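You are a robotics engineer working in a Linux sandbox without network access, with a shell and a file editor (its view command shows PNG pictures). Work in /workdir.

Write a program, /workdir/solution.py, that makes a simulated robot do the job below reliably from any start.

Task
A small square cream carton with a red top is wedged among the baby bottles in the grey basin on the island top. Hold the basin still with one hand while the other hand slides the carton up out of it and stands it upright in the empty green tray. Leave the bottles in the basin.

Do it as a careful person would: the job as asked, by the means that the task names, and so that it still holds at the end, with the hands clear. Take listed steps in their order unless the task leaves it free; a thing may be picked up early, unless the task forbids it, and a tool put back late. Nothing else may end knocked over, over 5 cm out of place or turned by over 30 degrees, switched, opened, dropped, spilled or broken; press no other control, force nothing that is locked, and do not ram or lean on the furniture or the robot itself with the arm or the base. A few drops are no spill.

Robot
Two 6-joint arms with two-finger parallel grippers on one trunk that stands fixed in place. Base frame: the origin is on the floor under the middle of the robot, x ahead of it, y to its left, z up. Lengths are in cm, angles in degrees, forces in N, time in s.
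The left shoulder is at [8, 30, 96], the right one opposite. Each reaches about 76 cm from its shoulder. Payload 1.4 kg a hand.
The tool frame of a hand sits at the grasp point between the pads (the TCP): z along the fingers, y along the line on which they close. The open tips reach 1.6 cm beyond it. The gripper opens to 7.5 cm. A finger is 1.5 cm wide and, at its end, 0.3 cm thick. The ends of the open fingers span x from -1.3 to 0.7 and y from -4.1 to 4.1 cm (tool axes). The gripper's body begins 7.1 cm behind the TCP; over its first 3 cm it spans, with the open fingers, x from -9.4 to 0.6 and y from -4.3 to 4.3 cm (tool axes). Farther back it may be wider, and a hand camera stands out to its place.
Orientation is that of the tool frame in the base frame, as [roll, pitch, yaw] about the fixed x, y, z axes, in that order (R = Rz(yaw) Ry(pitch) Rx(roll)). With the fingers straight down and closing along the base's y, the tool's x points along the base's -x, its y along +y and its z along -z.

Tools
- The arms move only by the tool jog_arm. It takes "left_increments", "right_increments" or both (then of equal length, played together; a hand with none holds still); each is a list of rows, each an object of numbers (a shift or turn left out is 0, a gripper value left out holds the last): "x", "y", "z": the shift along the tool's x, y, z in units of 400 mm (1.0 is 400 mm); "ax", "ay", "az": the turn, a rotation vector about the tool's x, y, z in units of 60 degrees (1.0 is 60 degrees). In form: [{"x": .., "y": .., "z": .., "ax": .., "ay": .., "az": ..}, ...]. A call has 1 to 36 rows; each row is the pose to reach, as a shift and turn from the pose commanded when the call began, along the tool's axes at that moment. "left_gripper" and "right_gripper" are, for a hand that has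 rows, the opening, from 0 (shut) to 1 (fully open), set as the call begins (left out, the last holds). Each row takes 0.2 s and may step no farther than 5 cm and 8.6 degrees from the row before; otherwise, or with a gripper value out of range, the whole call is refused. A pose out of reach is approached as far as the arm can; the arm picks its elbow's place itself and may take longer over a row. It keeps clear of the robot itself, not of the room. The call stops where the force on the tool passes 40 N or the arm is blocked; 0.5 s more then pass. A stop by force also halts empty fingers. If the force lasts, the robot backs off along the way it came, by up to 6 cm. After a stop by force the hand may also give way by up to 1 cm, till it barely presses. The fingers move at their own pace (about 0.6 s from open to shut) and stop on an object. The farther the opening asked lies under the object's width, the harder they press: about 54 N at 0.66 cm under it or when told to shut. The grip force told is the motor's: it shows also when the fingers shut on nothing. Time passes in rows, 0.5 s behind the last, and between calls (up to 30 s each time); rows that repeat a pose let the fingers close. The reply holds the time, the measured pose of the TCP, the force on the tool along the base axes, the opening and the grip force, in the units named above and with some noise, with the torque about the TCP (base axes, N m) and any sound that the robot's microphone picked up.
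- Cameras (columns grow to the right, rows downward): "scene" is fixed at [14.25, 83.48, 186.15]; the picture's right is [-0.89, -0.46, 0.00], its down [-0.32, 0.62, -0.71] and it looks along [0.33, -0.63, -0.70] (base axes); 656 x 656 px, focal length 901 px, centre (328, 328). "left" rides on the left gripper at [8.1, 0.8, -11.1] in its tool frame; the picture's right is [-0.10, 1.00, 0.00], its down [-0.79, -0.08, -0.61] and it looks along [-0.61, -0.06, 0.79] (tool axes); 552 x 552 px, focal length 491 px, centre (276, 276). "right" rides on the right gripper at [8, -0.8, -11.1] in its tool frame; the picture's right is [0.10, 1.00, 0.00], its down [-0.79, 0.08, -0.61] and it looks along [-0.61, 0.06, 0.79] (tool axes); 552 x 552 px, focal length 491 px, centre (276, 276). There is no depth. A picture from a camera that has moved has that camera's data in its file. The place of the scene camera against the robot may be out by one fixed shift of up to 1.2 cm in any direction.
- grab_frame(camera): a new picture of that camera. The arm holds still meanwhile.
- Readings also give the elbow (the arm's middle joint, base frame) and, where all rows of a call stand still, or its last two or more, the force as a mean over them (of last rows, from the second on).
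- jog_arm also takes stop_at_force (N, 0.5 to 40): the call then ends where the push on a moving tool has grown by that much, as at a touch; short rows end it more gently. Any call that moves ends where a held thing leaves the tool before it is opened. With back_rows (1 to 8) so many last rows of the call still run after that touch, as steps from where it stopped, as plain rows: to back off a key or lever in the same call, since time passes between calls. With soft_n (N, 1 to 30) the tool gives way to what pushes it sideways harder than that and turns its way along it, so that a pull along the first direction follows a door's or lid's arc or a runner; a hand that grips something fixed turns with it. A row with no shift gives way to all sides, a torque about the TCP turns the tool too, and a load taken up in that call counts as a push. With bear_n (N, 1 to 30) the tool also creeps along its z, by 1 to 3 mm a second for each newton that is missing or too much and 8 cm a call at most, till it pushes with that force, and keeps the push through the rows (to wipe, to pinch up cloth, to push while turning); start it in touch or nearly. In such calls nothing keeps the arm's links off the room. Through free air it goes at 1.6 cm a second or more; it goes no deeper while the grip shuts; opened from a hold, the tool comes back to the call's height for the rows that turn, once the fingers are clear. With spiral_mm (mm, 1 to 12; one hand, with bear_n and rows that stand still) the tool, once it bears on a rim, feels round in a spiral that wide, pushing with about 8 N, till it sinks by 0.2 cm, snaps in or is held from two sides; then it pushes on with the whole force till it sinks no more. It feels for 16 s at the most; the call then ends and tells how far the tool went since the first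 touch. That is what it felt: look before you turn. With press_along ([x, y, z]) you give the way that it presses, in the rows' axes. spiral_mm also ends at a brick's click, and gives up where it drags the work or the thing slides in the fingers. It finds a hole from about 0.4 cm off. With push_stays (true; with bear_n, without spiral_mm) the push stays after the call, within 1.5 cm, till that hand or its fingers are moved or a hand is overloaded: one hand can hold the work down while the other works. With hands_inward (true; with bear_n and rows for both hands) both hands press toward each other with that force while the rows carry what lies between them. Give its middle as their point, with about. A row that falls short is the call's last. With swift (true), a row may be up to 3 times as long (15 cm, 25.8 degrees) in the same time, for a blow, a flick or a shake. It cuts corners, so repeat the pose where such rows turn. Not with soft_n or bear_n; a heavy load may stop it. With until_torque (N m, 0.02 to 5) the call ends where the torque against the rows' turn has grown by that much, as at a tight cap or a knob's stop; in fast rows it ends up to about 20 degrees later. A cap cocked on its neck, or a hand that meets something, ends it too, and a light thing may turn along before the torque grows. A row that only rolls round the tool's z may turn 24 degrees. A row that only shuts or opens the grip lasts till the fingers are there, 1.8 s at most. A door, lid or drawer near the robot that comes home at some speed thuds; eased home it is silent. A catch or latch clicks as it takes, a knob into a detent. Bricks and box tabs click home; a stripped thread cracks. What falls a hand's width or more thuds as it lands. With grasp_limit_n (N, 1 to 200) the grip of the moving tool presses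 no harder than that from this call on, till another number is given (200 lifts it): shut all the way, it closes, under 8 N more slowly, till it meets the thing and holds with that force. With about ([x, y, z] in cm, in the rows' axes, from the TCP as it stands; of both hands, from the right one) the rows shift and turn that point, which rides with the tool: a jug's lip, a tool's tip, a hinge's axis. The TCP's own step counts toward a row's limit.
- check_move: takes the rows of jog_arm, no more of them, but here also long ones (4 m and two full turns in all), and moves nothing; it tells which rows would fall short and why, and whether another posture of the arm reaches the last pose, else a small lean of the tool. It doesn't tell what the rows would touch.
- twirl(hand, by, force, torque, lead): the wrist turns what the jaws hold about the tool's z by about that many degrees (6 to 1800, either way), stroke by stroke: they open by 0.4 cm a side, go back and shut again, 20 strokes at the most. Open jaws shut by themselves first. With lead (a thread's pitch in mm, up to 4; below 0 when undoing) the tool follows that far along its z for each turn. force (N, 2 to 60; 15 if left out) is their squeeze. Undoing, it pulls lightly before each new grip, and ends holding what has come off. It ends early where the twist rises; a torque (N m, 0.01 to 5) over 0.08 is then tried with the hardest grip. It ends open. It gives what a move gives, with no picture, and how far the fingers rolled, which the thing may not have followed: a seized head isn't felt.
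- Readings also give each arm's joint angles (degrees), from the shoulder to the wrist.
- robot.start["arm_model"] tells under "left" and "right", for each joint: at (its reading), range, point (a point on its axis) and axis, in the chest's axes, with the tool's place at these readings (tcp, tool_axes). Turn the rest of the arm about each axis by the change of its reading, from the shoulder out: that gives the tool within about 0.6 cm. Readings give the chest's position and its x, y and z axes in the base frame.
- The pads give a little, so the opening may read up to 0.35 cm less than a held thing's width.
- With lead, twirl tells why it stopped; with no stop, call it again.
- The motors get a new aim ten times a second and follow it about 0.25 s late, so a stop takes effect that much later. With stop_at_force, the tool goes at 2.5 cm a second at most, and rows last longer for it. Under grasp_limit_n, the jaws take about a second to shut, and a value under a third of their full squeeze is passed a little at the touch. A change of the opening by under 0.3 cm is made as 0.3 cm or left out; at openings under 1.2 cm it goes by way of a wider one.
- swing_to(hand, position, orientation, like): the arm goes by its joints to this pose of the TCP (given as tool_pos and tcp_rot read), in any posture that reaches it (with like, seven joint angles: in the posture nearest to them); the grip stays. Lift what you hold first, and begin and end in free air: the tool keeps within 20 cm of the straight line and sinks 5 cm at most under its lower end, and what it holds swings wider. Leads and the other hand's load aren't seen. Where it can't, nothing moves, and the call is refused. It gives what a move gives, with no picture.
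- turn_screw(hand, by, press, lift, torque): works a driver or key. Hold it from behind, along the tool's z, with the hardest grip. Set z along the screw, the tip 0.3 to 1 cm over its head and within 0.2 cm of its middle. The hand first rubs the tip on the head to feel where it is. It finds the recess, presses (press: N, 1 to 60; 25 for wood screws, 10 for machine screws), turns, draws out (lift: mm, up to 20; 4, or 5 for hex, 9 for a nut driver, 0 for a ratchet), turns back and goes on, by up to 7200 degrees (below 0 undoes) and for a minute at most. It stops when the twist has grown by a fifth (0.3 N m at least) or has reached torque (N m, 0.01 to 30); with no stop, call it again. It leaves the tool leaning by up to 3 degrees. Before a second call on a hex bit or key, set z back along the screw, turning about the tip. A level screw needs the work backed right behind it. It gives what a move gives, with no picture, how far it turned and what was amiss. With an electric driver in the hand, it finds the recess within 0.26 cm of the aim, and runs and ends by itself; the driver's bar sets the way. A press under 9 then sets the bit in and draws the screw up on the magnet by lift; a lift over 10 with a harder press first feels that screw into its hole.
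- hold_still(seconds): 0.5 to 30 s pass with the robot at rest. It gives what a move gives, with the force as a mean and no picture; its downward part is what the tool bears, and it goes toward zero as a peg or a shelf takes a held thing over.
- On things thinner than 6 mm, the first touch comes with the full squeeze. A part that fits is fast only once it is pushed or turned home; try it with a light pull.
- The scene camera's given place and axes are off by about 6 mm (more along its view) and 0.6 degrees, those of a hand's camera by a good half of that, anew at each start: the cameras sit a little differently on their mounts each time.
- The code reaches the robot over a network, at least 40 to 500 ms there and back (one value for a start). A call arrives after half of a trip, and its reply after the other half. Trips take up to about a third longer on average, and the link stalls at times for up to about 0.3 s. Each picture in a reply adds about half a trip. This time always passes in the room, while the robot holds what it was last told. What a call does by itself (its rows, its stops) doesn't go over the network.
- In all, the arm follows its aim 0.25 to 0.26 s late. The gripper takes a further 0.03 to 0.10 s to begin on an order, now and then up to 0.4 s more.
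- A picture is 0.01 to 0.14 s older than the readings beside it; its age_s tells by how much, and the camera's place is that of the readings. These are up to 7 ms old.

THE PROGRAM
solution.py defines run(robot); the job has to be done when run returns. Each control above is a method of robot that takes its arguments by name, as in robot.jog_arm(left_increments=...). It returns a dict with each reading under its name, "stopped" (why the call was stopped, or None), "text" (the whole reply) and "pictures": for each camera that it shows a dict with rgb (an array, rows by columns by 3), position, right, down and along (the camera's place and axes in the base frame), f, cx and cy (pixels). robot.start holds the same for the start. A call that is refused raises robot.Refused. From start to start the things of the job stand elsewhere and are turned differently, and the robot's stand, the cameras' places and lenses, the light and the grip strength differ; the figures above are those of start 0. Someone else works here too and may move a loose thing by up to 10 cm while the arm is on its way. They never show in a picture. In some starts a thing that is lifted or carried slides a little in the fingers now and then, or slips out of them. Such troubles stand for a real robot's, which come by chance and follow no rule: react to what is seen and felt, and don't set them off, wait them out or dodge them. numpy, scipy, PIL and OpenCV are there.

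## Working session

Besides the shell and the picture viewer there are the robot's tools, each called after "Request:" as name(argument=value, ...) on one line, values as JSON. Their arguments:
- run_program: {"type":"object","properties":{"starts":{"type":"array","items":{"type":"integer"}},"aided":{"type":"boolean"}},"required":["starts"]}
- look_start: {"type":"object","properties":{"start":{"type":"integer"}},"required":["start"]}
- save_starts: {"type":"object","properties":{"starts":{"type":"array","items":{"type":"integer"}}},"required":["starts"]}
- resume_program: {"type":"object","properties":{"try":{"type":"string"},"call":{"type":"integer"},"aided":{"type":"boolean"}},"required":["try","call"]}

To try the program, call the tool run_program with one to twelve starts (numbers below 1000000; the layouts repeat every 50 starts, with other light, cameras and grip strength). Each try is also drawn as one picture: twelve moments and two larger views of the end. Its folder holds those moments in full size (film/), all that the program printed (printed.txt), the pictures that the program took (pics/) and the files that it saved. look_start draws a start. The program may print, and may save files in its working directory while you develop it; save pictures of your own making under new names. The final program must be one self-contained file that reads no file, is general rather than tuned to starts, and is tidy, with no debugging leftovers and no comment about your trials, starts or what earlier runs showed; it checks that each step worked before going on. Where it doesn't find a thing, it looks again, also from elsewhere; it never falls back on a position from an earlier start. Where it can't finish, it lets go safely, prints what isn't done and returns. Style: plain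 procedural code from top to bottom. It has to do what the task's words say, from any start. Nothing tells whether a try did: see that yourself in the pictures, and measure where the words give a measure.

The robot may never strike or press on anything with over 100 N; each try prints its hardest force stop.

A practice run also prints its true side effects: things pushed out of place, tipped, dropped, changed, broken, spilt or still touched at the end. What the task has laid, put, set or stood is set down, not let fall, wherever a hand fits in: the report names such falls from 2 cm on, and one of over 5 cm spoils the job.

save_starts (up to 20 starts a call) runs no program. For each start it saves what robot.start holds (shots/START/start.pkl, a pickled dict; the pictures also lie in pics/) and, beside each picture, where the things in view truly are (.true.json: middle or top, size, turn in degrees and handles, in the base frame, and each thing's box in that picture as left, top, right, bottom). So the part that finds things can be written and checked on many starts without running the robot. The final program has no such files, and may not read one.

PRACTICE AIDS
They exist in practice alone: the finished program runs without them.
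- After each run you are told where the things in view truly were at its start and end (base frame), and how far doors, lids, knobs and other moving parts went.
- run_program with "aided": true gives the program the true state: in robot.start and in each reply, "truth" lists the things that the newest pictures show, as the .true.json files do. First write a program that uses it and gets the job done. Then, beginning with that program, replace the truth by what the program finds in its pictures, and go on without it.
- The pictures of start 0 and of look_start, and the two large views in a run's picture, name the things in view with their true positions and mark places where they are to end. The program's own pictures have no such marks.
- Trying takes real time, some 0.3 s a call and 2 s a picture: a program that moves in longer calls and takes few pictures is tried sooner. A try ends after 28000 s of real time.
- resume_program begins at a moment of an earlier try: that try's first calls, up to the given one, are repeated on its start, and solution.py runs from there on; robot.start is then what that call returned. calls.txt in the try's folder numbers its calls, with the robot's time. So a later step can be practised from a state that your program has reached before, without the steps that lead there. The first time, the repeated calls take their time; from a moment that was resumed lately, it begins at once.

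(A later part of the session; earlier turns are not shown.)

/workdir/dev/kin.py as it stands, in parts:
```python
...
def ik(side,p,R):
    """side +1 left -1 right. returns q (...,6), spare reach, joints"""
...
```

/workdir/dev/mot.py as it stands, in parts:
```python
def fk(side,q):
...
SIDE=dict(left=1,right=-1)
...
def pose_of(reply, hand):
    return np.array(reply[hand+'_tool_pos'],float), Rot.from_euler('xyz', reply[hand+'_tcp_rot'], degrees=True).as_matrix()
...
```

```bash
cd /workdir; python - <<'E'
import cv2,numpy as np,glob
ims=[cv2.imread(f) for f in ['runs/004_start2/pics/009_left.png','runs/004_start2/pics/026_right.png','runs/004_start2/pics/030_right.png']]
f=sorted(glob.glob('runs/004_start12/pics/*left.png'))
ims+= [cv2.imread(x) for x in f[1:4]]
ims=[i[::-1,::-1] for i in ims]
cv2.imwrite('view/a.png',np.vstack([np.hstack(ims[:3]),np.hstack(ims[3:6])]))
E
```

```text
Traceback (most recent call last):
  File "<stdin>", line 6, in <module>
ValueError: all the input array dimensions except for the concatenation axis must match exactly, but along dimension 1, the array at index 0 has size 1656 and the array at index 1 has size 552
```

View /workdir/view/a.png

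```text
The path /workdir/view/a.png does not exist. Please provide a valid path.
```

```bash
cd /workdir; python - <<'E'
import cv2,numpy as np,glob,pickle
L=pickle.load(open('runs/004_start2/log.pkl','rb')); M=pickle.load(open('runs/004_start12/log.pkl','rb'))
ims=[e['pic']['rgb'][::-1,::-1,::-1] for e in [L[1],L[6],L[8],M[1],M[2],M[3]]]
cv2.imwrite('view/a.png',np.vstack([np.hstack(ims[:3]),np.hstack(ims[3:6])]))
E
```

```text
(no output)
```

View /workdir/view/a.png

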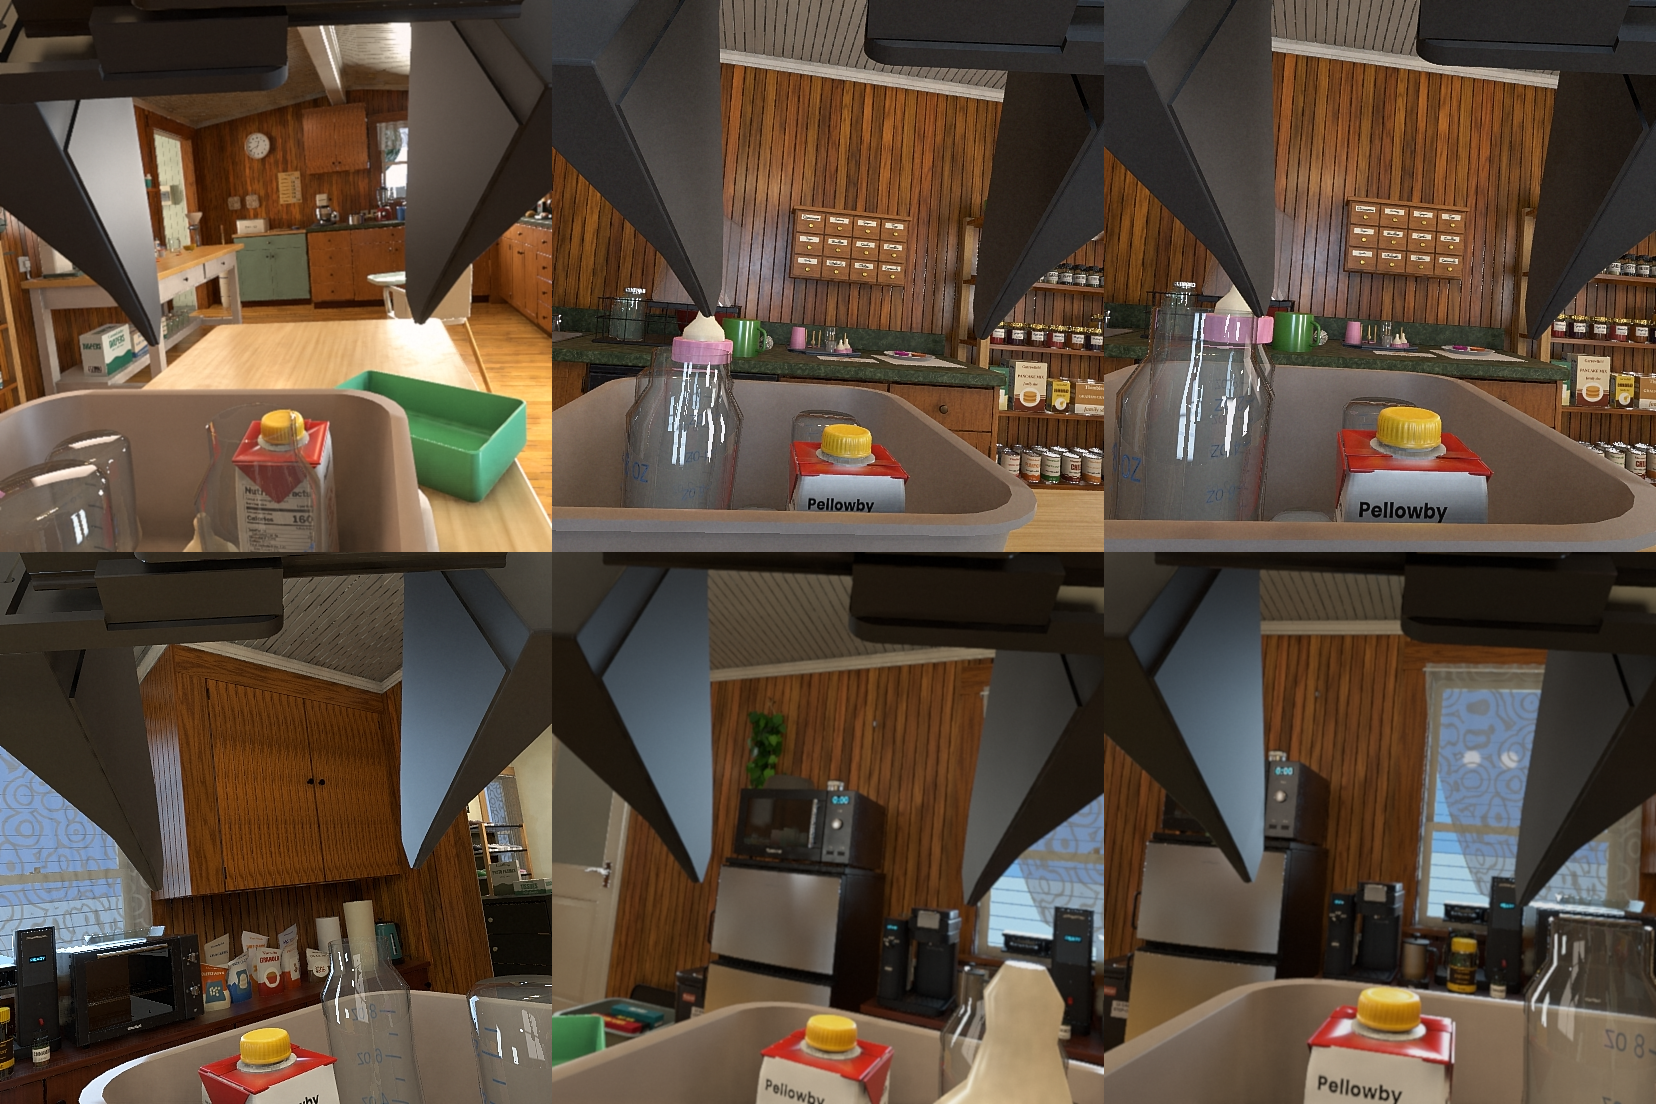

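```bash
cd /workdir; export OMP_NUM_THREADS=1; cat > dev/jo.py <<'E'
import sys; sys.path.insert(0,'dev')
from fit import *
exec(open('dev/mot.py').read())
from scipy.optimize import least_squares
F=pickle.load(open('dev/fits.pkl','rb'))
np.set_printoptions(precision=2,suppress=True,linewidth=200)
def T(p,R):
    M=np.eye(4);M[:3,:3]=R;M[:3,3]=p;return M
for k in (2,4,12,10,0,3):
    L=pickle.load(open(f'runs/004_start{k}/log.pkl','rb'))
    for cam in('left','right'):
        s=SIDE[cam]; D=[]
        for (kk,i),(x,info) in F.items():
            if kk!=k or L[i]['cam']!=cam or min(info['score'])<.35: continue
            p,R=pose_of(L[i]['last'],cam); D.append((i,ik(s,p,R)[0],x,info['H'],L[i]['tag']))
        if len(D)<2: continue
        def pred(a,q):
            p,R=fk(s,q); p1,R1=fk(s,q+a[:6])
            M=T(p1,R1)@T(a[9:12],Rot.from_rotvec(a[6:9],degrees=True).as_matrix())
            return np.r_[Rot.from_matrix(M[:3,:3]@R.T).as_rotvec(degrees=True),M[:3,3]-p]
        w=np.array([.3,.3,.3,.1,.1,.1])
        f=lambda a:np.concatenate([(pred(a,q)-x)/w for _,q,x,_,_ in D]+[a/np.array([2,2,2,3,3,3,.4,.4,.4,.3,.3,.3])])
        a=least_squares(f,np.zeros(12)).x
        print(k,cam,'offsets',a[:6],'mount',a[6:])
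        for i,q,x,H,tag in D: print('   ',i,tag,'q',np.round(q).astype(int),'x',x,'res',x-pred(a,q))
E
python dev/jo.py
```

```text
2 left offsets [-0.29  0.48  1.54 -0.85  0.52 -0.03] mount [ 0.01  0.13 -0.01 -0.15  0.04  0.22]
    1 (45, 16, 13, 0) q [30  3 68 64 90  0] x [ 0.91  0.9   0.7   0.73  0.08 -1.22] res [-0.06 -0.05  0.06  0.05  0.01 -0.12]
    3 (45, 9, 9, 0) q [30 13 65 56 90  0] x [ 1.12  1.07  0.59  0.55  0.15 -1.  ] res [ 0.15  0.12 -0.05 -0.04 -0.    0.2 ]
    4 (45, 16, 13, 0) q [30  4 66 65 90  0] x [ 0.91  0.94  0.61  0.69  0.05 -1.21] res [-0.06 -0.01 -0.02  0.02 -0.02 -0.1 ]
2 right offsets [ 1.08 -0.39  1.07 -2.01  1.34  1.45] mount [ 0.19 -0.35 -0.05 -0.21  0.53  0.61]
    5 (45, 16, 13, 0) q [35 10 59 65 90  0] x [ 1.24 -1.43 -0.98  0.35  1.38 -0.18] res [ 0.26 -0.04  0.01  0.09 -0.07 -0.04]
    6 (55, 14, 9, 0) q [35  1 86 39 90  0] x [ 1.19 -1.26 -0.83  0.21  1.42 -0.04] res [-0.01 -0.03  0.15  0.06  0.01  0.03]
    7 (45, 9, 9, 0) q [35 22 54 59 90  0] x [ 1.12 -1.54 -0.63  0.13  1.53 -0.23] res [ 0.16 -0.15  0.37 -0.04 -0.01 -0.1 ]
    8 (55, 8, 7, 0) q [35 14 77 36 90  0] x [ 1.15 -1.18 -0.95  0.07  1.49 -0.04] res [-0.03  0.05  0.04 -0.01 -0.01 -0.  ]
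    9 (55, 8, 7, 15) q [ 28  14  75  37  72 -13] x [ 0.76 -0.82 -1.17 -0.24  1.53  0.02] res [-0.14  0.15 -0.22 -0.18  0.01  0.1 ]
    10 (55, 8, 7, -15) q [ 42  15  74  38 107  13] x [ 1.21 -1.58 -1.53  0.27  1.37  0.05] res [-0.21 -0.1  -0.58  0.04 -0.07  0.02]
    11 (62, 6, 6, 0) q [35 12 86 21 91  0] x [ 1.19 -1.2  -0.98  0.02  1.54  0.11] res [-0.21 -0.11 -0.04  0.02  0.05  0.02]
    12 (45, 16, 13, 0) q [35 10 60 65 90  0] x [ 1.15 -1.32 -0.89  0.26  1.56 -0.2 ] res [ 0.22  0.09  0.11 -0.01  0.12 -0.04]
4 left offsets [ 0.46  0.25 -0.37 -0.84  1.43  0.3 ] mount [ 0.   -0.15  0.02 -0.31 -0.16  0.44]
    1 (45, 16, 13, 0) q [28 -8 77 65 90  0] x [ 0.07 -1.55  1.26  0.78 -0.48  0.16] res [-0.09 -0.19  0.5  -0.04 -0.01 -0.06]
    2 (55, 14, 9, 0) q [ 28 -16 101  42  90   0] x [-0.06 -1.24  0.85  0.79 -0.44  0.4 ] res [-0.05  0.03 -0.02 -0.    0.03  0.02]
    3 (45, 9, 9, 0) q [28  1 80 53 90  0] x [ 0.19 -1.27  0.6   0.8  -0.62  0.22] res [ 0.03  0.09 -0.17 -0.01 -0.1  -0.  ]
    4 (55, 8, 7, 0) q [28 -5 96 35 90  0] x [ 0.02 -1.13  0.55  0.73 -0.55  0.38] res [ 0.01  0.14 -0.32 -0.05 -0.03  0.03]
    5 (55, 8, 7, 15) q [ 37  -4  95  35 109  14] x [ 0.07 -1.57  0.91  0.87 -0.37  0.47] res [ 0.25 -0.2   0.06  0.07  0.08  0.04]
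    6 (45, 16, 13, 0) q [28 -7 77 66 91  1] x [ 0.1  -1.3   0.72  0.88 -0.46  0.18] res [-0.1   0.08 -0.02  0.04  0.01 -0.02]
4 right offsets [ 0.08  0.03  0.88  0.81  0.55 -2.51] mount [-0.05  0.16 -0.05 -0.19  0.02  0.29]
    7 (45, 16, 13, 0) q [41 10 58 65 90  0] x [-2.8  -0.17  1.31  0.19 -0.27 -0.88] res [ 0.09 -0.21 -0.23  0.04 -0.05 -0.06]
    8 (55, 14, 9, 0) q [41  1 86 40 90  0] x [-2.94 -0.02  1.42  0.3  -0.28 -0.92] res [ 0.08  0.06  0.18  0.18 -0.03 -0.01]
    9 (45, 9, 9, 0) q [41 21 55 58 90  0] x [-2.84  0.09  1.65  0.02 -0.22 -0.78] res [ 0.05  0.07  0.14 -0.1   0.01  0.08]
    10 (55, 8, 7, 0) q [41 13 78 36 90  0] x [-3.09  0.    1.34  0.06 -0.22 -0.89] res [-0.09  0.09  0.11 -0.03  0.04  0.03]
    11 (55, 8, 7, 15) q [ 33  14  75  37  72 -13] x [-2.66 -0.26  0.98  0.03 -0.15 -0.85] res [-0.12  0.08 -0.15 -0.02 -0.06  0.07]
    12 (55, 8, 7, -15) q [ 47  15  74  38 107  12] x [-3.33  0.2   1.3   0.2  -0.44 -0.86] res [ 0.09  0.03  0.13  0.05 -0.06  0.01]
    13 (62, 6, 6, 0) q [41 12 86 21 91  0] x [-3.3  -0.05  0.81  0.02 -0.21 -0.98] res [-0.16  0.09 -0.13 -0.07  0.05 -0.03]
    14 (45, 16, 13, 0) q [40  9 61 65 89 -1] x [-2.85 -0.15  1.57  0.1  -0.12 -0.9 ] res [-0.01 -0.2  -0.   -0.03  0.11 -0.08]
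12 right offsets [-0.07  0.44 -1.4  -0.68 -1.06 -0.87] mount [-0.06  0.14  0.   -0.19 -0.14  0.02]
    2 (55, 14, 9, 0) q [21 14 71 39 90  0] x [ 0.57 -1.45  1.32  0.67  0.24  0.97] res [ 0.14 -0.   -0.02  0.06 -0.04 -0.04]
    3 (55, 8, 7, -15) q [ 27  32  50  45 107  12] x [ 0.48 -1.01  1.39  0.52  0.31  0.92] res [-0.13  0.12  0.06 -0.03  0.04  0.06]
10 left offsets [-0.22 -0.51  0.5   0.46 -0.81  0.44] mount [ 0.13  0.02 -0.04 -0.03  0.21 -0.04]
    1 (45, 16, 13, 0) q [ 33 -24  87  71  90   0] x [-0.61  0.92 -0.01 -0.27  0.27 -0.17] res [-0.03 -0.02  0.09  0.03  0.02 -0.02]
    3 (45, 9, 9, 0) q [ 32 -16  94  56  90   0] x [-0.58  0.96 -0.27 -0.37  0.25 -0.09] res [ 0.01  0.02 -0.16 -0.07 -0.02  0.03]
    4 (45, 16, 13, 0) q [ 32 -23  87  71  90   0] x [-0.61  0.98 -0.05 -0.25  0.26 -0.16] res [-0.02  0.04  0.04  0.05  0.01 -0.01]
10 right offsets [ 0.71 -0.04  0.86 -0.96  1.25 -1.21] mount [ 0.28 -0.13 -0.09 -0.48  0.47  0.37]
    5 (45, 16, 13, 0) q [48 -3 74 64 90  0] x [-0.97 -1.69  0.53  0.14  0.98 -0.2 ] res [ 0.15 -0.03  0.   -0.06  0.06 -0.01]
    6 (55, 14, 9, 0) q [ 48 -12  97  41  90   0] x [-1.11 -1.66  0.26  0.08  0.92 -0.11] res [-0.02 -0.03  0.03 -0.04  0.07  0.03]
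    7 (45, 9, 9, 0) q [48  7 73 54 90  0] x [-0.98 -1.64  0.43  0.08  0.92 -0.22] res [ 0.14  0.02 -0.08 -0.02 -0.02 -0.  ]
    8 (55, 8, 7, 0) q [48  0 91 34 90  0] x [-1.19 -1.62  0.21  0.02  0.87 -0.14] res [-0.1   0.01 -0.03 -0.02 -0.    0.01]
    9 (55, 8, 7, 15) q [ 40   1  90  35  71 -14] x [-1.02 -1.58  0.14 -0.03  0.96 -0.13] res [-0.1   0.14 -0.06  0.07  0.05  0.05]
    10 (55, 8, 7, -15) q [ 56   2  90  36 108  13] x [-1.32 -1.74  0.16  0.32  0.7  -0.14] res [-0.08 -0.25 -0.07  0.17 -0.11 -0.06]
    11 (62, 6, 6, 0) q [ 49  -1 100  20  91   1] x [-1.28 -1.56  0.03 -0.11  0.75 -0.06] res [-0.23  0.    0.03 -0.08 -0.07  0.01]
    12 (45, 16, 13, 0) q [48 -3 74 64 90 -1] x [-1.03 -1.68  0.56  0.13  1.   -0.22] res [ 0.1  -0.02  0.03 -0.07  0.08 -0.02]
0 left offsets [-0.82 -0.79  1.19 -0.92 -2.09 -1.1 ] mount [ 0.07 -0.08  0.03 -0.34 -0.05 -0.33]
    1 (45, 16, 13, 0) q [ 9 15 53 67 90  0] x [-0.6  -0.79 -1.1  -0.08 -0.15  0.51] res [ 0.17 -0.29  0.41 -0.01 -0.22 -0.05]
    2 (55, 14, 9, 0) q [10  6 81 40 90  0] x [-0.51 -0.58 -1.6  -0.15  0.06  0.58] res [-0.05 -0.03 -0.03  0.05 -0.06  0.08]
    3 (45, 9, 9, 0) q [10 28 43 62 90  0] x [-0.79 -0.33 -1.65  0.06  0.25  0.54] res [-0.04  0.16 -0.13  0.09  0.09 -0.09]
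    4 (55, 8, 7, 0) q [10 18 71 37 90  0] x [-0.47 -0.52 -1.51 -0.16  0.21  0.56] res [-0.01  0.02  0.07  0.02  0.   -0.01]
    5 (55, 8, 7, 15) q [ 17  18  69  38 107  12] x [-0.2  -0.28 -1.53 -0.26  0.21  0.52] res [ 0.19 -0.09  0.03 -0.13  0.01  0.03]
    6 (55, 8, 7, -15) q [  3  20  68  39  73 -12] x [-0.64 -0.59 -2.08 -0.25  0.24  0.7 ] res [-0.14  0.31 -0.53 -0.    0.01  0.04]
    7 (62, 6, 6, 0) q [ 9 17 80 22 89  0] x [-0.22 -0.46 -2.11 -0.38  0.44  0.6 ] res [-0.07  0.15 -0.5  -0.09  0.19  0.03]
    8 (45, 16, 13, 0) q [10 16 52 67 90  0] x [-0.57 -0.7  -0.93 -0.04  0.02  0.52] res [ 0.23 -0.22  0.57  0.02 -0.05 -0.04]
3 left offsets [-1.66  0.72 -0.21  2.17 -2.31  5.39] mount [ 0.36  0.19 -0.16 -0.69  0.5   0.64]
    1 (55, 14, 9, 0) q [35 19 65 40 90  0] x [-3.4   5.92  2.57  1.04  0.66 -0.99] res [-0.04  0.06 -0.14  0.11  0.13 -0.01]
    2 (55, 8, 7, 0) q [35 35 44 45 90  0] x [-3.4   5.84  2.83  0.99  0.74 -1.01] res [-0.04 -0.02  0.07 -0.01  0.05  0.04]
    3 (55, 8, 7, 15) q [ 41  41  35  51 107  12] x [-3.73  4.58  3.01  1.17  0.9  -1.07] res [-0.03 -0.16  0.14 -0.03 -0.01  0.07]
    4 (55, 8, 7, -15) q [ 29  41  35  51  73 -12] x [-2.84  6.85  2.95  0.66  0.31 -0.9 ] res [ 0.02  0.09  0.12 -0.1  -0.24  0.02]
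    5 (62, 6, 6, 0) q [34 33 58 29 89 -1] x [-3.36  6.12  1.86  1.14  0.78 -1.13] res [ 0.07  0.19 -0.31  0.1   0.06 -0.09]
3 right offsets [ 0.91 -0.02  0.46 -1.38  0.38  0.61] mount [-0.01  0.05  0.06 -0.51 -0.39  0.11]
    6 (45, 16, 13, 0) q [23 13 55 66 90  0] x [ 0.62 -0.91 -0.17  0.79  0.55  0.32] res [ 0.05 -0.18 -0.35  0.09  0.01 -0.06]
    7 (55, 14, 9, 0) q [23  3 84 39 90  0] x [ 0.79 -0.54  0.56  0.61  0.28  0.56] res [ 0.13  0.15  0.35  0.05 -0.23  0.12]
    8 (45, 9, 9, 0) q [23 25 49 60 90  0] x [ 0.61 -0.95 -0.18  0.58  0.87  0.26] res [ 0.04 -0.23 -0.36 -0.05  0.24 -0.11]
    9 (55, 8, 7, -15) q [ 29  19  70  40 107  13] x [ 0.56 -0.4   0.54  0.32  0.34  0.57] res [-0.24  0.4   0.32 -0.1  -0.17  0.12]
    10 (45, 16, 13, 0) q [23 12 57 66 90  1] x [ 0.63 -0.79  0.2   0.7   0.66  0.32] res [ 0.06 -0.06  0.03 -0.    0.13 -0.05]
```

```bash
mkdir -p /workdir/src; cd /workdir; cat > src/a_model.py <<'E'
"""Holds the basin by its rim with one hand while the other lifts the cream carton out and stands it in the tray.

Lengths are in cm and angles in degrees. A pose is a 4 x 4 matrix; a place on the island is (x, y, yaw).
"""
import cv2
import numpy as np
from scipy.ndimage import gaussian_filter1d, maximum_filter1d
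from scipy.spatial.distance import cdist
from scipy.spatial.transform import Rotation

# The arm's links and the ranges of its joints.
UPPER_ARM, FOREARM, WRIST, HAND, CRANK, ELBOW_BEND = 26.4, 25.22, 7.4, 16.64, 4.4, 13.77
JOINT_LOW = np.array([-148, -88, 2, -88, 2, -118])
JOINT_HIGH = np.array([173, 118, 175, 88, 178, 118])
FULL_OPENING = 7.5

# The shapes of the things. Outlines are (half length, half width, corner radius); heights are above the floor.
ISLAND_TOP = 90.5
RIM, LIP, RIM_TOP, BASIN_FLOOR = (15.67, 13.09, 5.33), 1.05, 103.4, 91.3
TUB, TUB_TOP = (16.8, 14.3, 5.0), 95.5
TRAY, TRAY_TOP, TRAY_FLOOR = (10.0, 7.0, 1.0), 95.5, 90.9
CARTON_HALF, RED_TOP, CARTON_TOP = 2.85, (2.65, 2.69, 0.0), 103.46
CAP_RADIUS, CAP_BOTTOM, CAP_TOP = 1.35, 103.8, 104.94
# The basin's packing, in its own axes: the carton's slot, and the bottles and teats as (x, y, radius, top).
SLOT = (8.0, 4.5, 0.0)
BOTTLES = [(8.5, -4.0, 2.9, 105.5), (8.5, -4.0, 2.0, 108.7), (-1.2, -5.8, 2.9, 106.3), (-8.6, -5.2, 2.9, 108.0),
           (-8.6, -5.2, 1.2, 111.5), (-6.6, 5.6, 2.9, 102.3), (2.8, 0.3, 2.45, 96.8), (1.2, 6.2, 2.45, 96.8)]

PICK_OPENING, HOLD_OPENING = 5.0, 4.0
PICK_FORCE, HOLD_FORCE = 25, 15
LIFT = 14.0
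UP = np.array([0.0, 0.0, 1.0])


class Unfinished(Exception):
    """The job can't be carried on."""


# ---------------------------------------------------------------- poses and kinematics

def pose(position, axes):
    position, axes = np.asarray(position, float), np.asarray(axes, float)
    result = np.zeros(np.broadcast_shapes(position.shape[:-1], axes.shape[:-2]) + (4, 4))
    result[..., :3, :3], result[..., :3, 3], result[..., 3, 3] = axes, position, 1
    return result


def shift(vector):
    return pose(vector, np.eye(3))


def turn(axis, angles):
    vectors = np.multiply.outer(np.asarray(angles, float), np.eye(3)['xyz'.index(axis)])
    return pose(np.zeros(3), Rotation.from_rotvec(vectors, degrees=True).as_matrix())


def placed(place):
    return shift([place[0], place[1], 0]) @ turn('z', place[2])


def carried(poses, points):
    return np.asarray(points) @ np.swapaxes(poses[..., :3, :3], -1, -2) + poses[..., None, :3, 3]


def combinations(*values):
    return [column.ravel() for column in np.meshgrid(*values, indexing='ij')]


def aimed(position, heading, tilt):
    """The tool pose that closes level and points along a heading, tilted up from straight down."""
    return shift(position) @ turn('z', heading) @ turn('y', 180 - np.asarray(tilt))


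def heading_to(side, point):
    return np.degrees(np.arctan2(point[1] - 30 * side, point[0] - 6))


def chain(side, joints):
    """The tool's pose, and the shoulder, elbow and two wrist joints, at these joint angles (side 1 is left)."""
    q = np.moveaxis(np.asarray(joints, float), -1, 0)
    shoulder = shift([6, 30 * side, 96]) @ turn('z', -side * q[0]) @ shift([2, 0, 0])
    elbow = shoulder @ turn('y', q[1]) @ shift(UPPER_ARM * UP)
    wrist = elbow @ turn('y', q[2] - ELBOW_BEND) @ shift(FOREARM * UP)
    knuckle = wrist @ turn('y', q[3] + ELBOW_BEND) @ shift(WRIST * UP)
    tool = knuckle @ turn('x', side * (90 - q[4])) @ turn('z', -side * q[5]) @ shift([CRANK, 0, HAND])
    return tool, np.stack([part[..., :3, 3] for part in (shoulder, elbow, wrist, knuckle)], -2)


def forward(side, joints):
    return chain(side, joints)[0]


def inverse(side, tool):
    """The joint angles for a tool pose, and the room that is left to the arm's limits (below 0: out of reach)."""
    x, z = tool[..., :3, 0], tool[..., :3, 2]
    knuckle = tool[..., :3, 3] - HAND * z - CRANK * x - [6, 30 * side, 96]
    heading = np.arctan2(knuckle[..., 1], knuckle[..., 0])
    ahead = np.stack([np.cos(heading), np.sin(heading), 0 * heading], -1)
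    pitch = np.arctan2((z * ahead).sum(-1), z[..., 2]) % (2 * np.pi)
    yaw = np.arcsin(np.clip((z * np.cross(UP, ahead)).sum(-1), -1, 1))
    out = np.hypot(knuckle[..., 0], knuckle[..., 1]) - 2 - WRIST * np.sin(pitch)
    up = knuckle[..., 2] - WRIST * np.cos(pitch)
    span = np.hypot(out, up)
    fold = np.arccos(np.clip((span ** 2 - UPPER_ARM ** 2 - FOREARM ** 2) / (2 * UPPER_ARM * FOREARM), -1, 1))
    shoulder = np.arctan2(out, up) - np.arctan2(FOREARM * np.sin(fold), UPPER_ARM + FOREARM * np.cos(fold))
    elbow = fold + np.radians(ELBOW_BEND)
    unrolled = ahead * np.cos(pitch)[..., None] - UP * np.sin(pitch)[..., None]
    roll = np.arctan2((x * np.cross(z, unrolled)).sum(-1), (x * unrolled).sum(-1))
    joints = np.degrees(np.stack([-side * heading, shoulder, elbow, pitch - shoulder - elbow,
                                  np.pi / 2 + side * yaw, -side * roll], -1))
    to_stops = np.minimum(joints - JOINT_LOW, JOINT_HIGH - joints).min(-1) / 4
    return joints, np.minimum(UPPER_ARM + FOREARM - span, to_stops)


# ---------------------------------------------------------------- clearances

def gripper_balls(opening):
    """The gripper as balls (x, y, z, radius) in the tool's axes: fingers, rail, housing and camera."""
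    balls = []
    for z, back, thickness in [(1.6, -0.7, 0.3), (0.2, -1.8, 0.55), (-1.2, -3, 0.85), (-3, -4.7, 1.8),
                               (-4.8, -7, 2.8), (-7, -10, 2.8)]:
        balls += [(x, sign * y, z, 0) for x in np.linspace(back, 0.7, int((0.7 - back) / 2.5) + 2)
                  for y in (opening / 2, opening / 2 + thickness) for sign in (-1, 1)]
    balls += [(x, y, z, 0) for x in (0.6, -4.7, -10) for y in np.linspace(-4.5, 4.5, 5) for z in (-7.1, -9.5)]
    balls += [(-4.4, 0, z, 3) for z in (-11, -14)] + [(x, 0, -12.5, 0.6) for x in np.arange(-0.5, 8, 1.5)]
    return np.array(balls + [(8.8, 0, -12.05, 1.7)])


def arm_balls(side, joints, opening):
    """The centres (base frame) and the radii of balls that cover the gripper and the arm's links."""
    tool, links = chain(side, joints)
    gripper = gripper_balls(opening)
    parts = [links[..., i, :] * (1 - t) + links[..., i + 1, :] * t
             for i, count in enumerate((4, 5, 2)) for t in np.arange(1, count + 1) / count]
    return (np.concatenate([carried(tool, gripper[:, :3]), np.stack(parts, -2)], -2),
            np.r_[gripper[:, 3], np.full(len(parts), 3.8)])


def corner_distance(a, b):
    return np.hypot(np.maximum(a, 0), np.maximum(b, 0)) + np.minimum(np.maximum(a, b), 0)


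def outside(points, outline):
    """How far points lie outside a rounded rectangle, seen from above."""
    length, width, radius = outline
    return corner_distance(np.abs(points[..., 0]) - length + radius, np.abs(points[..., 1]) - width + radius) - radius


def to_basin(points, things):
    local = carried(np.linalg.inv(things['basin']), points)
    out, z = outside(local, RIM), local[..., 2]
    lip = corner_distance(np.abs(out + LIP / 2) - LIP / 2, np.abs(z - RIM_TOP + 0.25) - 0.25)
    wall = corner_distance(np.abs(out + 0.9 + 0.13 * (RIM_TOP - z)) - 0.15, z - RIM_TOP)
    return np.minimum(np.minimum(lip, wall), corner_distance(np.abs(outside(local, TUB) + 1) - 1, z - TUB_TOP))


def to_bottles(points, things):
    local = carried(np.linalg.inv(things['basin']), points)
    return np.min([corner_distance(np.hypot(local[..., 0] - x, local[..., 1] - y) - radius, local[..., 2] - top)
                   for x, y, radius, top in BOTTLES], 0)


def to_tray(points, things):
    local = carried(np.linalg.inv(things['tray']), points)
    return corner_distance(np.abs(outside(local, TRAY)) - 0.3, local[..., 2] - TRAY_TOP)


def to_carton(points, things):
    local = carried(np.linalg.inv(things['carton']), points)
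    return corner_distance(outside(local, (CARTON_HALF, CARTON_HALF, 0)), local[..., 2] - CAP_TOP)


def to_island(points, things):
    return points[..., 2] - ISLAND_TOP


SURROUNDINGS = (to_basin, to_bottles, to_tray, to_island)


def clearance(balls, things, obstacles=SURROUNDINGS):
    centres, radii = balls
    return (np.min([distance(centres, things) for distance in obstacles], 0) - radii).min(-1)


def gap(balls, other):
    """For each posture of one arm, its least distance to all given postures of the other."""
    centres, radii = other[0].reshape(-1, 3), np.broadcast_to(other[1], other[0].shape[:-1]).ravel()
    return np.array([(cdist(one, centres) - balls[1][:, None] - radii).min() for one in balls[0]])


def outline_points(outline, z, step):
    """Points along a rounded rectangle, and its outward normals there."""
    length, width, radius = outline
    points, normals = [], []
    for quarter in range(4):
        u, v = (length - radius, width - radius)[::1 if quarter % 2 == 0 else -1]
        straight, curved = max(1, int(2 * v / step)), int(radius * np.pi / 2 / step)
        along = np.r_[v * ((2 * np.arange(straight) + 1) / straight - 1), np.full(curved, v)]
        angle = np.r_[np.zeros(straight), (np.arange(curved) + 0.5) / max(curved, 1) * np.pi / 2]
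        normal = np.stack([np.cos(angle), np.sin(angle), 0 * angle], 1)
        point = np.stack([0 * along + u, along, 0 * along + z], 1) + radius * normal
        points.append(carried(turn('z', 90 * quarter), point))
        normals.append(carried(turn('z', 90 * quarter), normal))
    return np.concatenate(points), np.concatenate(normals)


E
cat > src/b_plan.py <<'E'
# ---------------------------------------------------------------- planning

def cap_grips(carton, heading, tilt):
    """Tool poses with the cap between the pads and the fingers' lower edges on the carton's top."""
    height = CARTON_TOP + 1.6 * np.cos(np.radians(tilt)) + 0.7 * np.sin(np.radians(tilt))
    return aimed(carton[:3, 3] + np.multiply.outer(height, UP), heading, tilt)


def set_downs(side, tray, height, tilt):
    """Tool poses that stand the carton in the tray, and how far inside its walls the carton's middle then is."""
    x, y, swivel = combinations(np.arange(-5, 5.1, 1), np.arange(-2, 2.1, 1), [0, -15, 15, -30, 30])
    spots = np.stack([x, y, 0 * x + height], 1)
    poses = aimed(carried(tray, spots), heading_to(side, tray[:3, 3]) + swivel, tilt)
    return poses, -outside(spots, TRAY) - 0.02 * np.hypot(x, y) - 0.005 * np.abs(swivel)


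def plan_set_down(side, things, height, tilt):
    poses, inside = set_downs(side, things['tray'], height, tilt)
    joints, spare = inverse(side, poses)
    spare = np.minimum(spare, inverse(side, shift(4 * UP) @ poses)[1] + 1)
    room = clearance(arm_balls(side, joints, FULL_OPENING), things)
    merit = inside - 7 + 1.5 * np.minimum(spare - 2, 0) + 1.5 * np.minimum(room - 2.5, 0)
    return poses[merit.argmax()], merit.max()


def plan_pick(side, things):
    """The grip on the cap with the most room around it from which this arm also reaches the tray."""
    tilts = np.arange(65, 86, 2.5)
    reaches_tray = [plan_set_down(side, things, CAP_TOP - 0.8, tilt)[1] for tilt in tilts]
    swivel, tilt = combinations(np.arange(-60, 61, 2.5), tilts)
    grips = cap_grips(things['carton'], heading_to(side, things['carton'][:3, 3]) + swivel, tilt)
    joints, spare = inverse(side, grips)
    room = np.minimum(clearance(arm_balls(side, joints, PICK_OPENING), things, (to_bottles, to_tray, to_island)),
                      clearance(arm_balls(side, joints, PICK_OPENING), things, (to_basin,)) + 0.5)
    lifted = inverse(side, shift(LIFT * UP) @ grips)[1]
    merit = (2 * np.minimum(room - 2, 0) + 1.5 * np.minimum(spare - 1.5, 0) + 0.1 * np.minimum(lifted - 2, 0)
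             + 0.5 * np.interp(tilt, tilts, reaches_tray) - 0.03 * np.abs(tilt - 77.5) - 0.005 * np.abs(swivel))
    return grips[merit.argmax()], merit.max()


def plan_lift(side, things, start, load):
    """Tool poses that raise the load (points in the tool's axes), drawing it in where the arm's reach runs out."""
    dx, dy, lean = combinations(np.linspace(-1, 1, 5), np.linspace(-1, 1, 5), [-2, 0, 2])
    steps = np.stack([dx, dy, lean], 1)
    path, drift = [start], np.zeros(3)
    for height in np.arange(1, LIFT + 0.1):
        drifts = drift + steps * min(1, height / 3)
        poses = shift(drifts * [1, 1, 0] + height * UP) @ start @ turn('y', -drifts[:, 2])
        joints, spare = inverse(side, poses)
        room = np.minimum(clearance((carried(poses, load), 0), things, (to_basin, to_bottles, to_tray)),
                          clearance(arm_balls(side, joints, 2 * CAP_RADIUS), things))
        higher = inverse(side, shift(min(3, LIFT - height) * UP) @ poses)[1]
        cost = (4 * np.minimum(spare - 1.5, 0) ** 2 + 0.3 * np.minimum(higher - 1.5, 0) ** 2
                + 3 * np.minimum(room - 1.5, 0) ** 2
                + (drifts ** 2 + 3 * (drifts - drift) ** 2) @ [0.01, 0.01, 0.003])
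        drift = drifts[cost.argmin()]
        path.append(poses[cost.argmin()])
    return np.array(path)


def carton_in_hand(grip, carton):
    """Points on the held carton's sides, in the tool's axes."""
    sides = [outline_points((CARTON_HALF, CARTON_HALF, 0.8), z, 1.2)[0]
             for z in np.linspace(BASIN_FLOOR, CARTON_TOP, 7)]
    return carried(np.linalg.inv(grip) @ carton, np.concatenate(sides))


def plan_hold(side, things, picking, carrying):
    """The pinch on the basin's rim that keeps clear of the bottles and of the other arm at its work."""
    middle = tuple(size - LIP / 2 for size in RIM)
    points, normals = outline_points(middle, RIM_TOP - 0.25, 1.5)
    at, slant, sweep, flip = combinations(np.arange(len(points)), [5, 15, 25, 35, 45, 55],
                                          np.arange(-60, 61, 10), [90, -90])
    outward = np.degrees(np.arctan2(normals[at, 1], normals[at, 0]))
    grips = (things['basin'] @ aimed(points[at], outward + 180, slant) @ turn('x', sweep) @ turn('z', flip)
             @ shift(np.multiply.outer(np.interp(slant, [5, 35], [0.8, 0.2]), UP)))
    backs = shift(3 * UP) @ grips @ shift(-4 * UP)
    joints, spare = inverse(side, grips)
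    spare = np.minimum(spare, inverse(side, backs)[1] + 0.5)
    merit = 1.5 * np.minimum(spare - 2, 0) - 0.025 * slant - 0.0003 * sweep ** 2
    best = np.argsort(-merit)[:900]
    centres, radii = arm_balls(side, joints[best], HOLD_OPENING)
    tips = np.linalg.norm(centres - grips[best, None, :3, 3], axis=-1) < 4.2
    room = np.minimum(clearance((centres, radii), things, (to_bottles, to_carton, to_tray, to_island)),
                      clearance((centres, radii - 5 * tips), things, (to_basin,)) + 0.7)
    merit = merit[best] + 1.5 * np.minimum(room - 2.5, 0)
    keep = np.argsort(-merit)[:300]
    balls = centres[keep], radii
    merit = merit[keep] + np.minimum(gap(balls, picking) - 4, 0) + 0.2 * np.clip(gap(balls, carrying) - 5, -4, 0)
    return grips[best[keep[merit.argmax()]]], backs[best[keep[merit.argmax()]]], merit.max()


def route(side, start, end, things, opening, load=None):
    """Joint angles from one posture to another, raising the arm on the way as far as the things below demand."""
    t = np.linspace(0, 1, 25)
    arch = np.sin(np.pi * t) ** 0.7
    routes = np.array([start + np.outer(t, end - start) + np.outer(arch, [0, -rise, 0, 0, 0, 0])
                       for rise in range(0, 31, 3)])
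    flat = routes.reshape(-1, 6)
    room = clearance(arm_balls(side, flat, opening), things, SURROUNDINGS + (to_carton,) * (load is None))
    if load is not None:
        room = np.minimum(room, clearance((carried(forward(side, flat), load), 0), things))
    room = room.reshape(len(routes), -1)
    wanted = np.minimum(4, np.minimum(room[0, 0] + 12 * t, room[0, -1] + 12 * (1 - t)) - 0.3)
    return routes[(np.minimum(room - wanted, 0).min(1) - 0.03 * np.arange(len(routes))).argmax()]


E
cat > dev/t_plan.py <<'E'
import sys,json,time
exec(open('src/a_model.py').read()+open('src/b_plan.py').read())
np.set_printoptions(precision=1,suppress=True,linewidth=200)
def truth_things(k):
    t=json.load(open(f'shots/{k}/pics/000_scene.true.json'))['things']
    b=[x for x in t if x['name']=='bottle basin'][0]; tr=[x for x in t if x['name']=='tablet tray'][0]
    B=placed(b['centre'][:2]+[b['yaw']])
    return dict(basin=B,carton=B@placed(SLOT),tray=placed((tr.get('top') or tr['centre'])[:2]+[tr['yaw']]))
def desc(T): z=T[:3,2]; return f"{T[:3,3]} az {np.degrees(np.arctan2(z[1],z[0])):.0f} tilt {np.degrees(np.arccos(-z[2])):.0f}"
if __name__=='__main__':
  for k in map(int,sys.argv[1:]):
    t0=time.time(); th=truth_things(k)
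    P={s:plan_pick(s,th) for s in(1,-1)}; s=max(P,key=lambda s:P[s][1]); grip=P[s][0]
    tilt=np.degrees(np.arccos(-grip[2,2])); q,sp=inverse(s,grip); load=carton_in_hand(grip,th['carton'])
    down,m=plan_set_down(s,th,grip[2,3]-.4,tilt)
    lift=plan_lift(s,th,grip,load); low=plan_lift(s,th,down,load)
    ql,spl=inverse(s,lift); qd,spd=inverse(s,low)
    rt=route(s,ql[-1],qd[-1],th,2.7,load)
    cl=lambda T:clearance((carried(T,load),0),th,(to_basin,to_bottles,to_tray)).min()
    print(k,'L' if s>0 else 'R',f'm {P[s][1]:.1f}/{P[-s][1]:.1f}',desc(grip),f'spare {sp:.1f} room {clearance(arm_balls(s,q,5),th):.1f}',
      f'| lift {lift[-1][:3,3]-grip[:3,3]} {desc(lift[-1])[-7:]} sp {spl.min():.1f} cl {cl(lift):.1f} | route {cl(forward(s,rt)):.1f} | down m {m:.1f} {low[-1][:3,3]-down[:3,3]} {desc(low[-1])[-7:]} sp {spd.min():.1f} cl {cl(low):.1f}')
    picking=arm_balls(s,ql[::7],5); carrying=arm_balls(s,np.r_[rt[::6],qd[::7]],5)
    h,back,m=plan_hold(-s,th,picking,carrying); qh,sp=inverse(-s,h); B=arm_balls(-s,qh[None],4)
    print('      hold',f'm {m:.1f}',desc(h),'local',(np.linalg.inv(th['basin'])@h)[:2,3],f'slant {np.degrees(np.arcsin(abs(h[2,1]))):.0f} q',np.round(qh),f'sp {sp:.1f} bottles {clearance(B,th,(to_bottles,to_carton))[0]:.1f} gap {gap(B,picking)[0]:.1f} {gap(B,carrying)[0]:.1f} t {time.time()-t0:.1f}')
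E
export OMP_NUM_THREADS=1; python - <<'E'
import sys; sys.path.insert(0,'/workdir/dev')
import kin
exec(open('/workdir/src/a_model.py').read())
for s in(1,-1):
    R=kin.axes(20,50,30);p=np.array([50,10.,110]); q,_=kin.ik(s,p,R); print(np.abs(forward(s,q)-pose(p,R)).max(), np.abs(inverse(s,pose(p,R))[0]-q).max())
print(np.abs(aimed(p,20,50)[:3,:3]-kin.axes(20,50)).max())
E
python dev/t_plan.py 0 14 33 1 3 5 12 19 23 31 38 4 13 30 2 6 10 15 18 22 29 37
```

```text
2.842170943040401e-14 0.0
0.8171319006763156 0.0
2.220446049250313e-16
0 L m -0.1/-9.0 [ 64.5  20.  104.5] az 3 tilt 78 spare 11.9 room 1.8 | lift [-0.7 -0.7 14. ] tilt 77 sp 4.0 cl 0.6 | route 3.4 | down m -0.0 [-1.5  1.  14. ] tilt 78 sp 1.6 cl 3.7
      hold m -5.8 [ 61.6  12.1 103.1] az 26 tilt 68 local [10.9 12.4] slant 55 q [ 36.  51.  50.  11. 100.  66.] sp 2.6 bottles 2.6 gap 1.2 -5.6 t 0.6
14 L m -0.1/-2.7 [ 64.5  14.4 104.5] az 3 tilt 78 spare 10.4 room 1.8 | lift [-0.7 -0.7 14. ] tilt 77 sp 2.6 cl 0.6 | route 3.4 | down m -0.1 [-3.3  2.5 14. ] tilt 82 sp 1.4 cl 2.2
      hold m -5.1 [ 64.7   6.4 103.1] az 35 tilt 68 local [ 7.8 12.5] slant 55 q [27. 52. 48. 12. 83. 59.] sp 2.4 bottles 2.5 gap 1.8 -4.4 t 0.6
33 L m -0.1/-2.3 [ 64.5  13.6 104.5] az 2 tilt 78 spare 10.2 room 1.8 | lift [-0.7 -0.7 14. ] tilt 77 sp 2.5 cl 0.6 | route 3.4 | down m 0.0 [-2.5  2.  14. ] tilt 80 sp 1.5 cl 3.6
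      hold m -4.9 [ 67.9   5.6 103.1] az 25 tilt 73 local [ 4.6 12.5] slant 55 q [27. 55. 46.  5. 92. 59.] sp 2.1 bottles 3.1 gap 2.3 -4.4 t 0.6
1 L m -0.2/-9.4 [ 55.8  -7.5 104.5] az -57 tilt 78 spare 8.5 room 1.6 | lift [-0.8  0.7 14. ] tilt 77 sp 1.6 cl 0.6 | route 3.5 | down m 0.0 [-2.   0.5 14. ] tilt 80 sp 1.5 cl 3.1
      hold m -0.4 [ 32.7  -7.7 102.5] az 81 tilt 30 local [-15.1   4.3] slant 5 q [ 35.   2.  93.  62.  69. -52.] sp 6.5 bottles 3.0 gap 8.7 11.1 t 0.6
3 L m -0.5/-3.6 [ 59.8  -7.5 104.5] az -55 tilt 78 spare 5.6 room 1.5 | lift [-2.3  1.2 14. ] tilt 80 sp 1.5 cl 0.6 | route 3.5 | down m -0.0 [ 0.  0. 14.] tilt 78 sp 6.5 cl 3.0
      hold m -0.4 [ 36.7  -7.7 102.5] az 81 tilt 30 local [-15.1   4.3] slant 5 q [ 31.  10.  84.  65.  67. -56.] sp 5.8 bottles 3.0 gap 8.0 9.4 t 0.6
5 L m -3.0/-7.7 [ 56.4  -7.9 104.6] az -27 tilt 75 spare 7.9 room 0.7 | lift [-1.2  1.  14. ] tilt 76 sp 1.7 cl 0.6 | route 2.7 | down m -0.1 [-4.  1. 14.] tilt 81 sp 1.5 cl 1.6
      hold m -0.4 [ 48.3 -22.8 102.5] az -9 tilt 30 local [ 12.9 -11.8] slant 5 q [ 11.  17.  77.  57. 100.  28.] sp 7.6 bottles 2.6 gap 7.8 10.5 t 0.6
12 L m -1.9/-8.7 [ 65.5  -7.7 104.5] az -55 tilt 78 spare 0.8 room 1.5 | lift [-4.7  3.  14. ] tilt 86 sp 0.8 cl 0.6 | route 3.6 | down m 0.0 [-0.5  0.  14. ] tilt 78 sp 1.6 cl 3.8
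      hold m -0.5 [ 42.5  -8.1 102.6] az 55 tilt 25 local [-15.    4.1] slant 15 q [ 32.  18.  74.  64.  81. -58.] sp 5.9 bottles 3.0 gap 7.0 8.9 t 0.6
19 L m -0.9/-6.6 [ 65.5  -0.9 104.6] az -55 tilt 75 spare 2.4 room 1.6 | lift [-4.7  1.5 14. ] tilt 81 sp 1.5 cl 0.6 | route 3.6 | down m -0.0 [ 0.  0. 14.] tilt 75 sp 4.9 cl 3.5
      hold m -0.6 [ 42.5   1.9 102.6] az 66 tilt 33 local [-15.    7.3] slant 15 q [ 40.  27.  64.  58.  76. -50.] sp 5.0 bottles 3.1 gap 4.7 8.3 t 0.6
23 L m -1.9/-14.3 [ 65.5  -7.6 104.5] az -55 tilt 78 spare 0.9 room 1.5 | lift [-4.7  2.5 14. ] tilt 86 sp 0.9 cl 0.6 | route 4.0 | down m 0.0 [-4.2  0.5 14. ] tilt 84 sp 1.7 cl 1.8
      hold m -0.5 [ 42.5  -9.6 102.6] az 55 tilt 25 local [-15.    2.5] slant 15 q [ 30.  17.  76.  64.  80. -60.] sp 6.0 bottles 3.2 gap 8.3 9.2 t 0.6
31 L m -0.8/-11.3 [ 61.1 -12.5 104.5] az -55 tilt 78 spare 2.2 room 1.5 | lift [-4.7  3.  14. ] tilt 82 sp 1.4 cl 0.6 | route 3.0 | down m -0.1 [-1.  0. 14.] tilt 80 sp 1.5 cl 3.7
      hold m -0.4 [ 38.1  -8.1 102.5] az 72 tilt 30 local [-15.    8.9] slant 5 q [ 30.  11.  84.  61.  70. -48.] sp 6.6 bottles 3.3 gap 4.6 6.2 t 0.6
38 L m -1.1/-4.2 [ 65.5  -6.4 104.5] az -54 tilt 78 spare 1.4 room 1.4 | lift [-4.8  3.  14. ] tilt 84 sp 1.3 cl 0.6 | route 3.3 | down m 0.0 [ 0.  0. 14.] tilt 78 sp 6.8 cl 3.1
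      hold m -0.5 [ 42.5  -6.8 102.6] az 55 tilt 25 local [-15.    4.1] slant 15 q [ 34.  20.  72.  65.  82. -57.] sp 5.8 bottles 3.0 gap 6.6 8.8 t 0.6
4 R m -0.1/-0.1 [ 49.5   7.2 104.6] az 41 tilt 75 spare 13.4 room 1.7 | lift [-0.7 -0.3 14. ] tilt 74 sp 5.1 cl 0.6 | route 3.2 | down m 0.0 [ 0.  0. 14.] tilt 75 sp 7.9 cl 3.1
      hold m -0.4 [ 45.4  23.9 102.5] az 18 tilt 30 local [ 12.1 -12.2] slant 5 q [ 11.  11.  84.  58. 104.  36.] sp 7.6 bottles 2.5 gap 9.0 11.3 t 0.6
13 R m -0.1/-0.2 [ 49.5   8.  104.6] az 41 tilt 75 spare 12.9 room 1.7 | lift [-0.7 -0.3 14. ] tilt 74 sp 4.7 cl 0.6 | route 3.2 | down m -0.0 [ 0.  0. 14.] tilt 75 sp 8.9 cl 3.8
      hold m -0.4 [ 45.4  24.7 102.5] az 18 tilt 30 local [ 12.1 -12.2] slant 5 q [ 10.  11.  85.  57. 104.  35.] sp 7.7 bottles 2.5 gap 9.1 11.3 t 0.6
30 R m -0.1/-0.1 [ 49.5   8.3 104.6] az 41 tilt 75 spare 12.8 room 1.7 | lift [-0.7 -0.3 14. ] tilt 74 sp 4.6 cl 0.6 | route 3.2 | down m -0.0 [ 0.  0. 14.] tilt 75 sp 7.4 cl 3.7
      hold m -0.4 [ 45.4  25.  102.5] az 18 tilt 30 local [ 12.1 -12.2] slant 5 q [  9.  10.  85.  57. 104.  34.] sp 7.7 bottles 2.5 gap 9.1 11.3 t 0.6
2 R m -0.1/-4.5 [ 53.    2.9 104.5] az 47 tilt 78 spare 13.7 room 1.8 | lift [-0.3 -0.7 14. ] tilt 77 sp 5.5 cl 0.6 | route 3.0 | down m 0.0 [ 0.  0. 14.] tilt 78 sp 5.2 cl 3.7
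      hold m -0.4 [ 43.4  17.2 102.6] az -11 tilt 18 local [  4.7 -12.4] slant 15 q [  27.    8.   90.   65.   95. -107.] sp 2.7 bottles 2.5 gap 8.1 12.4 t 0.6
6 R m -0.5/-7.5 [ 60.2   9.8 104.4] az 46 tilt 80 spare 5.7 room 1.6 | lift [-2.3 -1.2 14. ] tilt 81 sp 1.5 cl 0.6 | route 1.9 | down m -0.0 [-2.5  0.  14. ] tilt 80 sp 1.7 cl 3.5
      hold m -0.5 [ 48.4  21.9 102.6] az 10 tilt 25 local [  7.7 -12.4] slant 15 q [ 9. 20. 72. 64. 98. 55.] sp 5.9 bottles 2.7 gap 8.5 11.5 t 0.6
10 R m 0.0/-3.6 [ 40.4   8.4 104.5] az 48 tilt 78 spare 14.8 room 1.8 | lift [-0.3 -0.7 14. ] tilt 77 sp 9.9 cl 0.6 | route 3.0 | down m 0.0 [ 0.  0. 14.] tilt 78 sp 5.9 cl 3.2
      hold m -0.5 [ 29.8  21.6 102.6] az 10 tilt 25 local [  6.2 -12.4] slant 15 q [ 18. -20. 112.  66. 101.  63.] sp 5.6 bottles 2.6 gap 9.2 12.7 t 0.6
15 R m -0.1/-12.0 [ 49.7  -0.9 104.5] az 46 tilt 78 spare 15.7 room 1.8 | lift [-0.3 -0.7 14. ] tilt 77 sp 8.8 cl 0.6 | route 3.0 | down m -0.0 [ 0.  0. 14.] tilt 78 sp 7.3 cl 3.0
      hold m -0.4 [ 40.1  13.4 102.6] az -11 tilt 18 local [  4.7 -12.4] slant 15 q [ 36.   7.  91.  66.  98. -99.] sp 4.8 bottles 2.5 gap 8.0 12.3 t 0.6
18 R m -0.1/-10.7 [ 49.7  -0.9 104.5] az 46 tilt 78 spare 15.7 room 1.8 | lift [-0.3 -0.7 14. ] tilt 77 sp 8.8 cl 0.6 | route 3.0 | down m -0.0 [ 0.  0. 14.] tilt 78 sp 4.9 cl 3.0
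      hold m -0.4 [ 40.1  13.4 102.6] az -11 tilt 18 local [  4.7 -12.4] slant 15 q [ 36.   7.  91.  66.  98. -99.] sp 4.8 bottles 2.5 gap 8.0 12.3 t 0.6
22 R m -0.0/-3.8 [ 42.3   6.5 104.5] az 48 tilt 78 spare 14.8 room 1.8 | lift [-0.3 -0.7 14. ] tilt 77 sp 10.0 cl 0.6 | route 3.0 | down m 0.0 [ 0.  0. 14.] tilt 78 sp 10.2 cl 3.8
      hold m -0.4 [ 27.3  13.1 102.5] az -81 tilt 30 local [ 14.  -10.8] slant 5 q [ 32. -13. 108.  65.  67. -55.] sp 5.7 bottles 2.5 gap 4.2 6.1 t 0.6
29 R m -0.1/-1.2 [ 52.2  13.4 104.5] az 46 tilt 78 spare 8.8 room 1.8 | lift [-0.3 -0.7 14. ] tilt 77 sp 1.5 cl 0.6 | route 3.0 | down m -0.0 [ 0.  0. 14.] tilt 78 sp 8.1 cl 3.1
      hold m -0.5 [ 39.3  24.4 102.6] az 10 tilt 25 local [  9.3 -12.4] slant 15 q [ 7. -1. 97. 60. 97. 53.] sp 6.9 bottles 2.9 gap 8.2 11.9 t 0.6
37 R m -0.0/-3.3 [ 46.2   7.4 104.5] az 45 tilt 78 spare 16.3 room 1.8 | lift [-0.3 -0.7 14. ] tilt 77 sp 7.7 cl 0.6 | route 3.0 | down m 0.0 [-0.5  0.  14. ] tilt 78 sp 1.8 cl 3.7
      hold m -0.4 [ 36.6  21.7 102.6] az -11 tilt 18 local [  4.7 -12.4] slant 15 q [  25.   -9.  107.   65.   94. -109.] sp 2.2 bottles 2.5 gap 7.9 12.2 t 0.6
```

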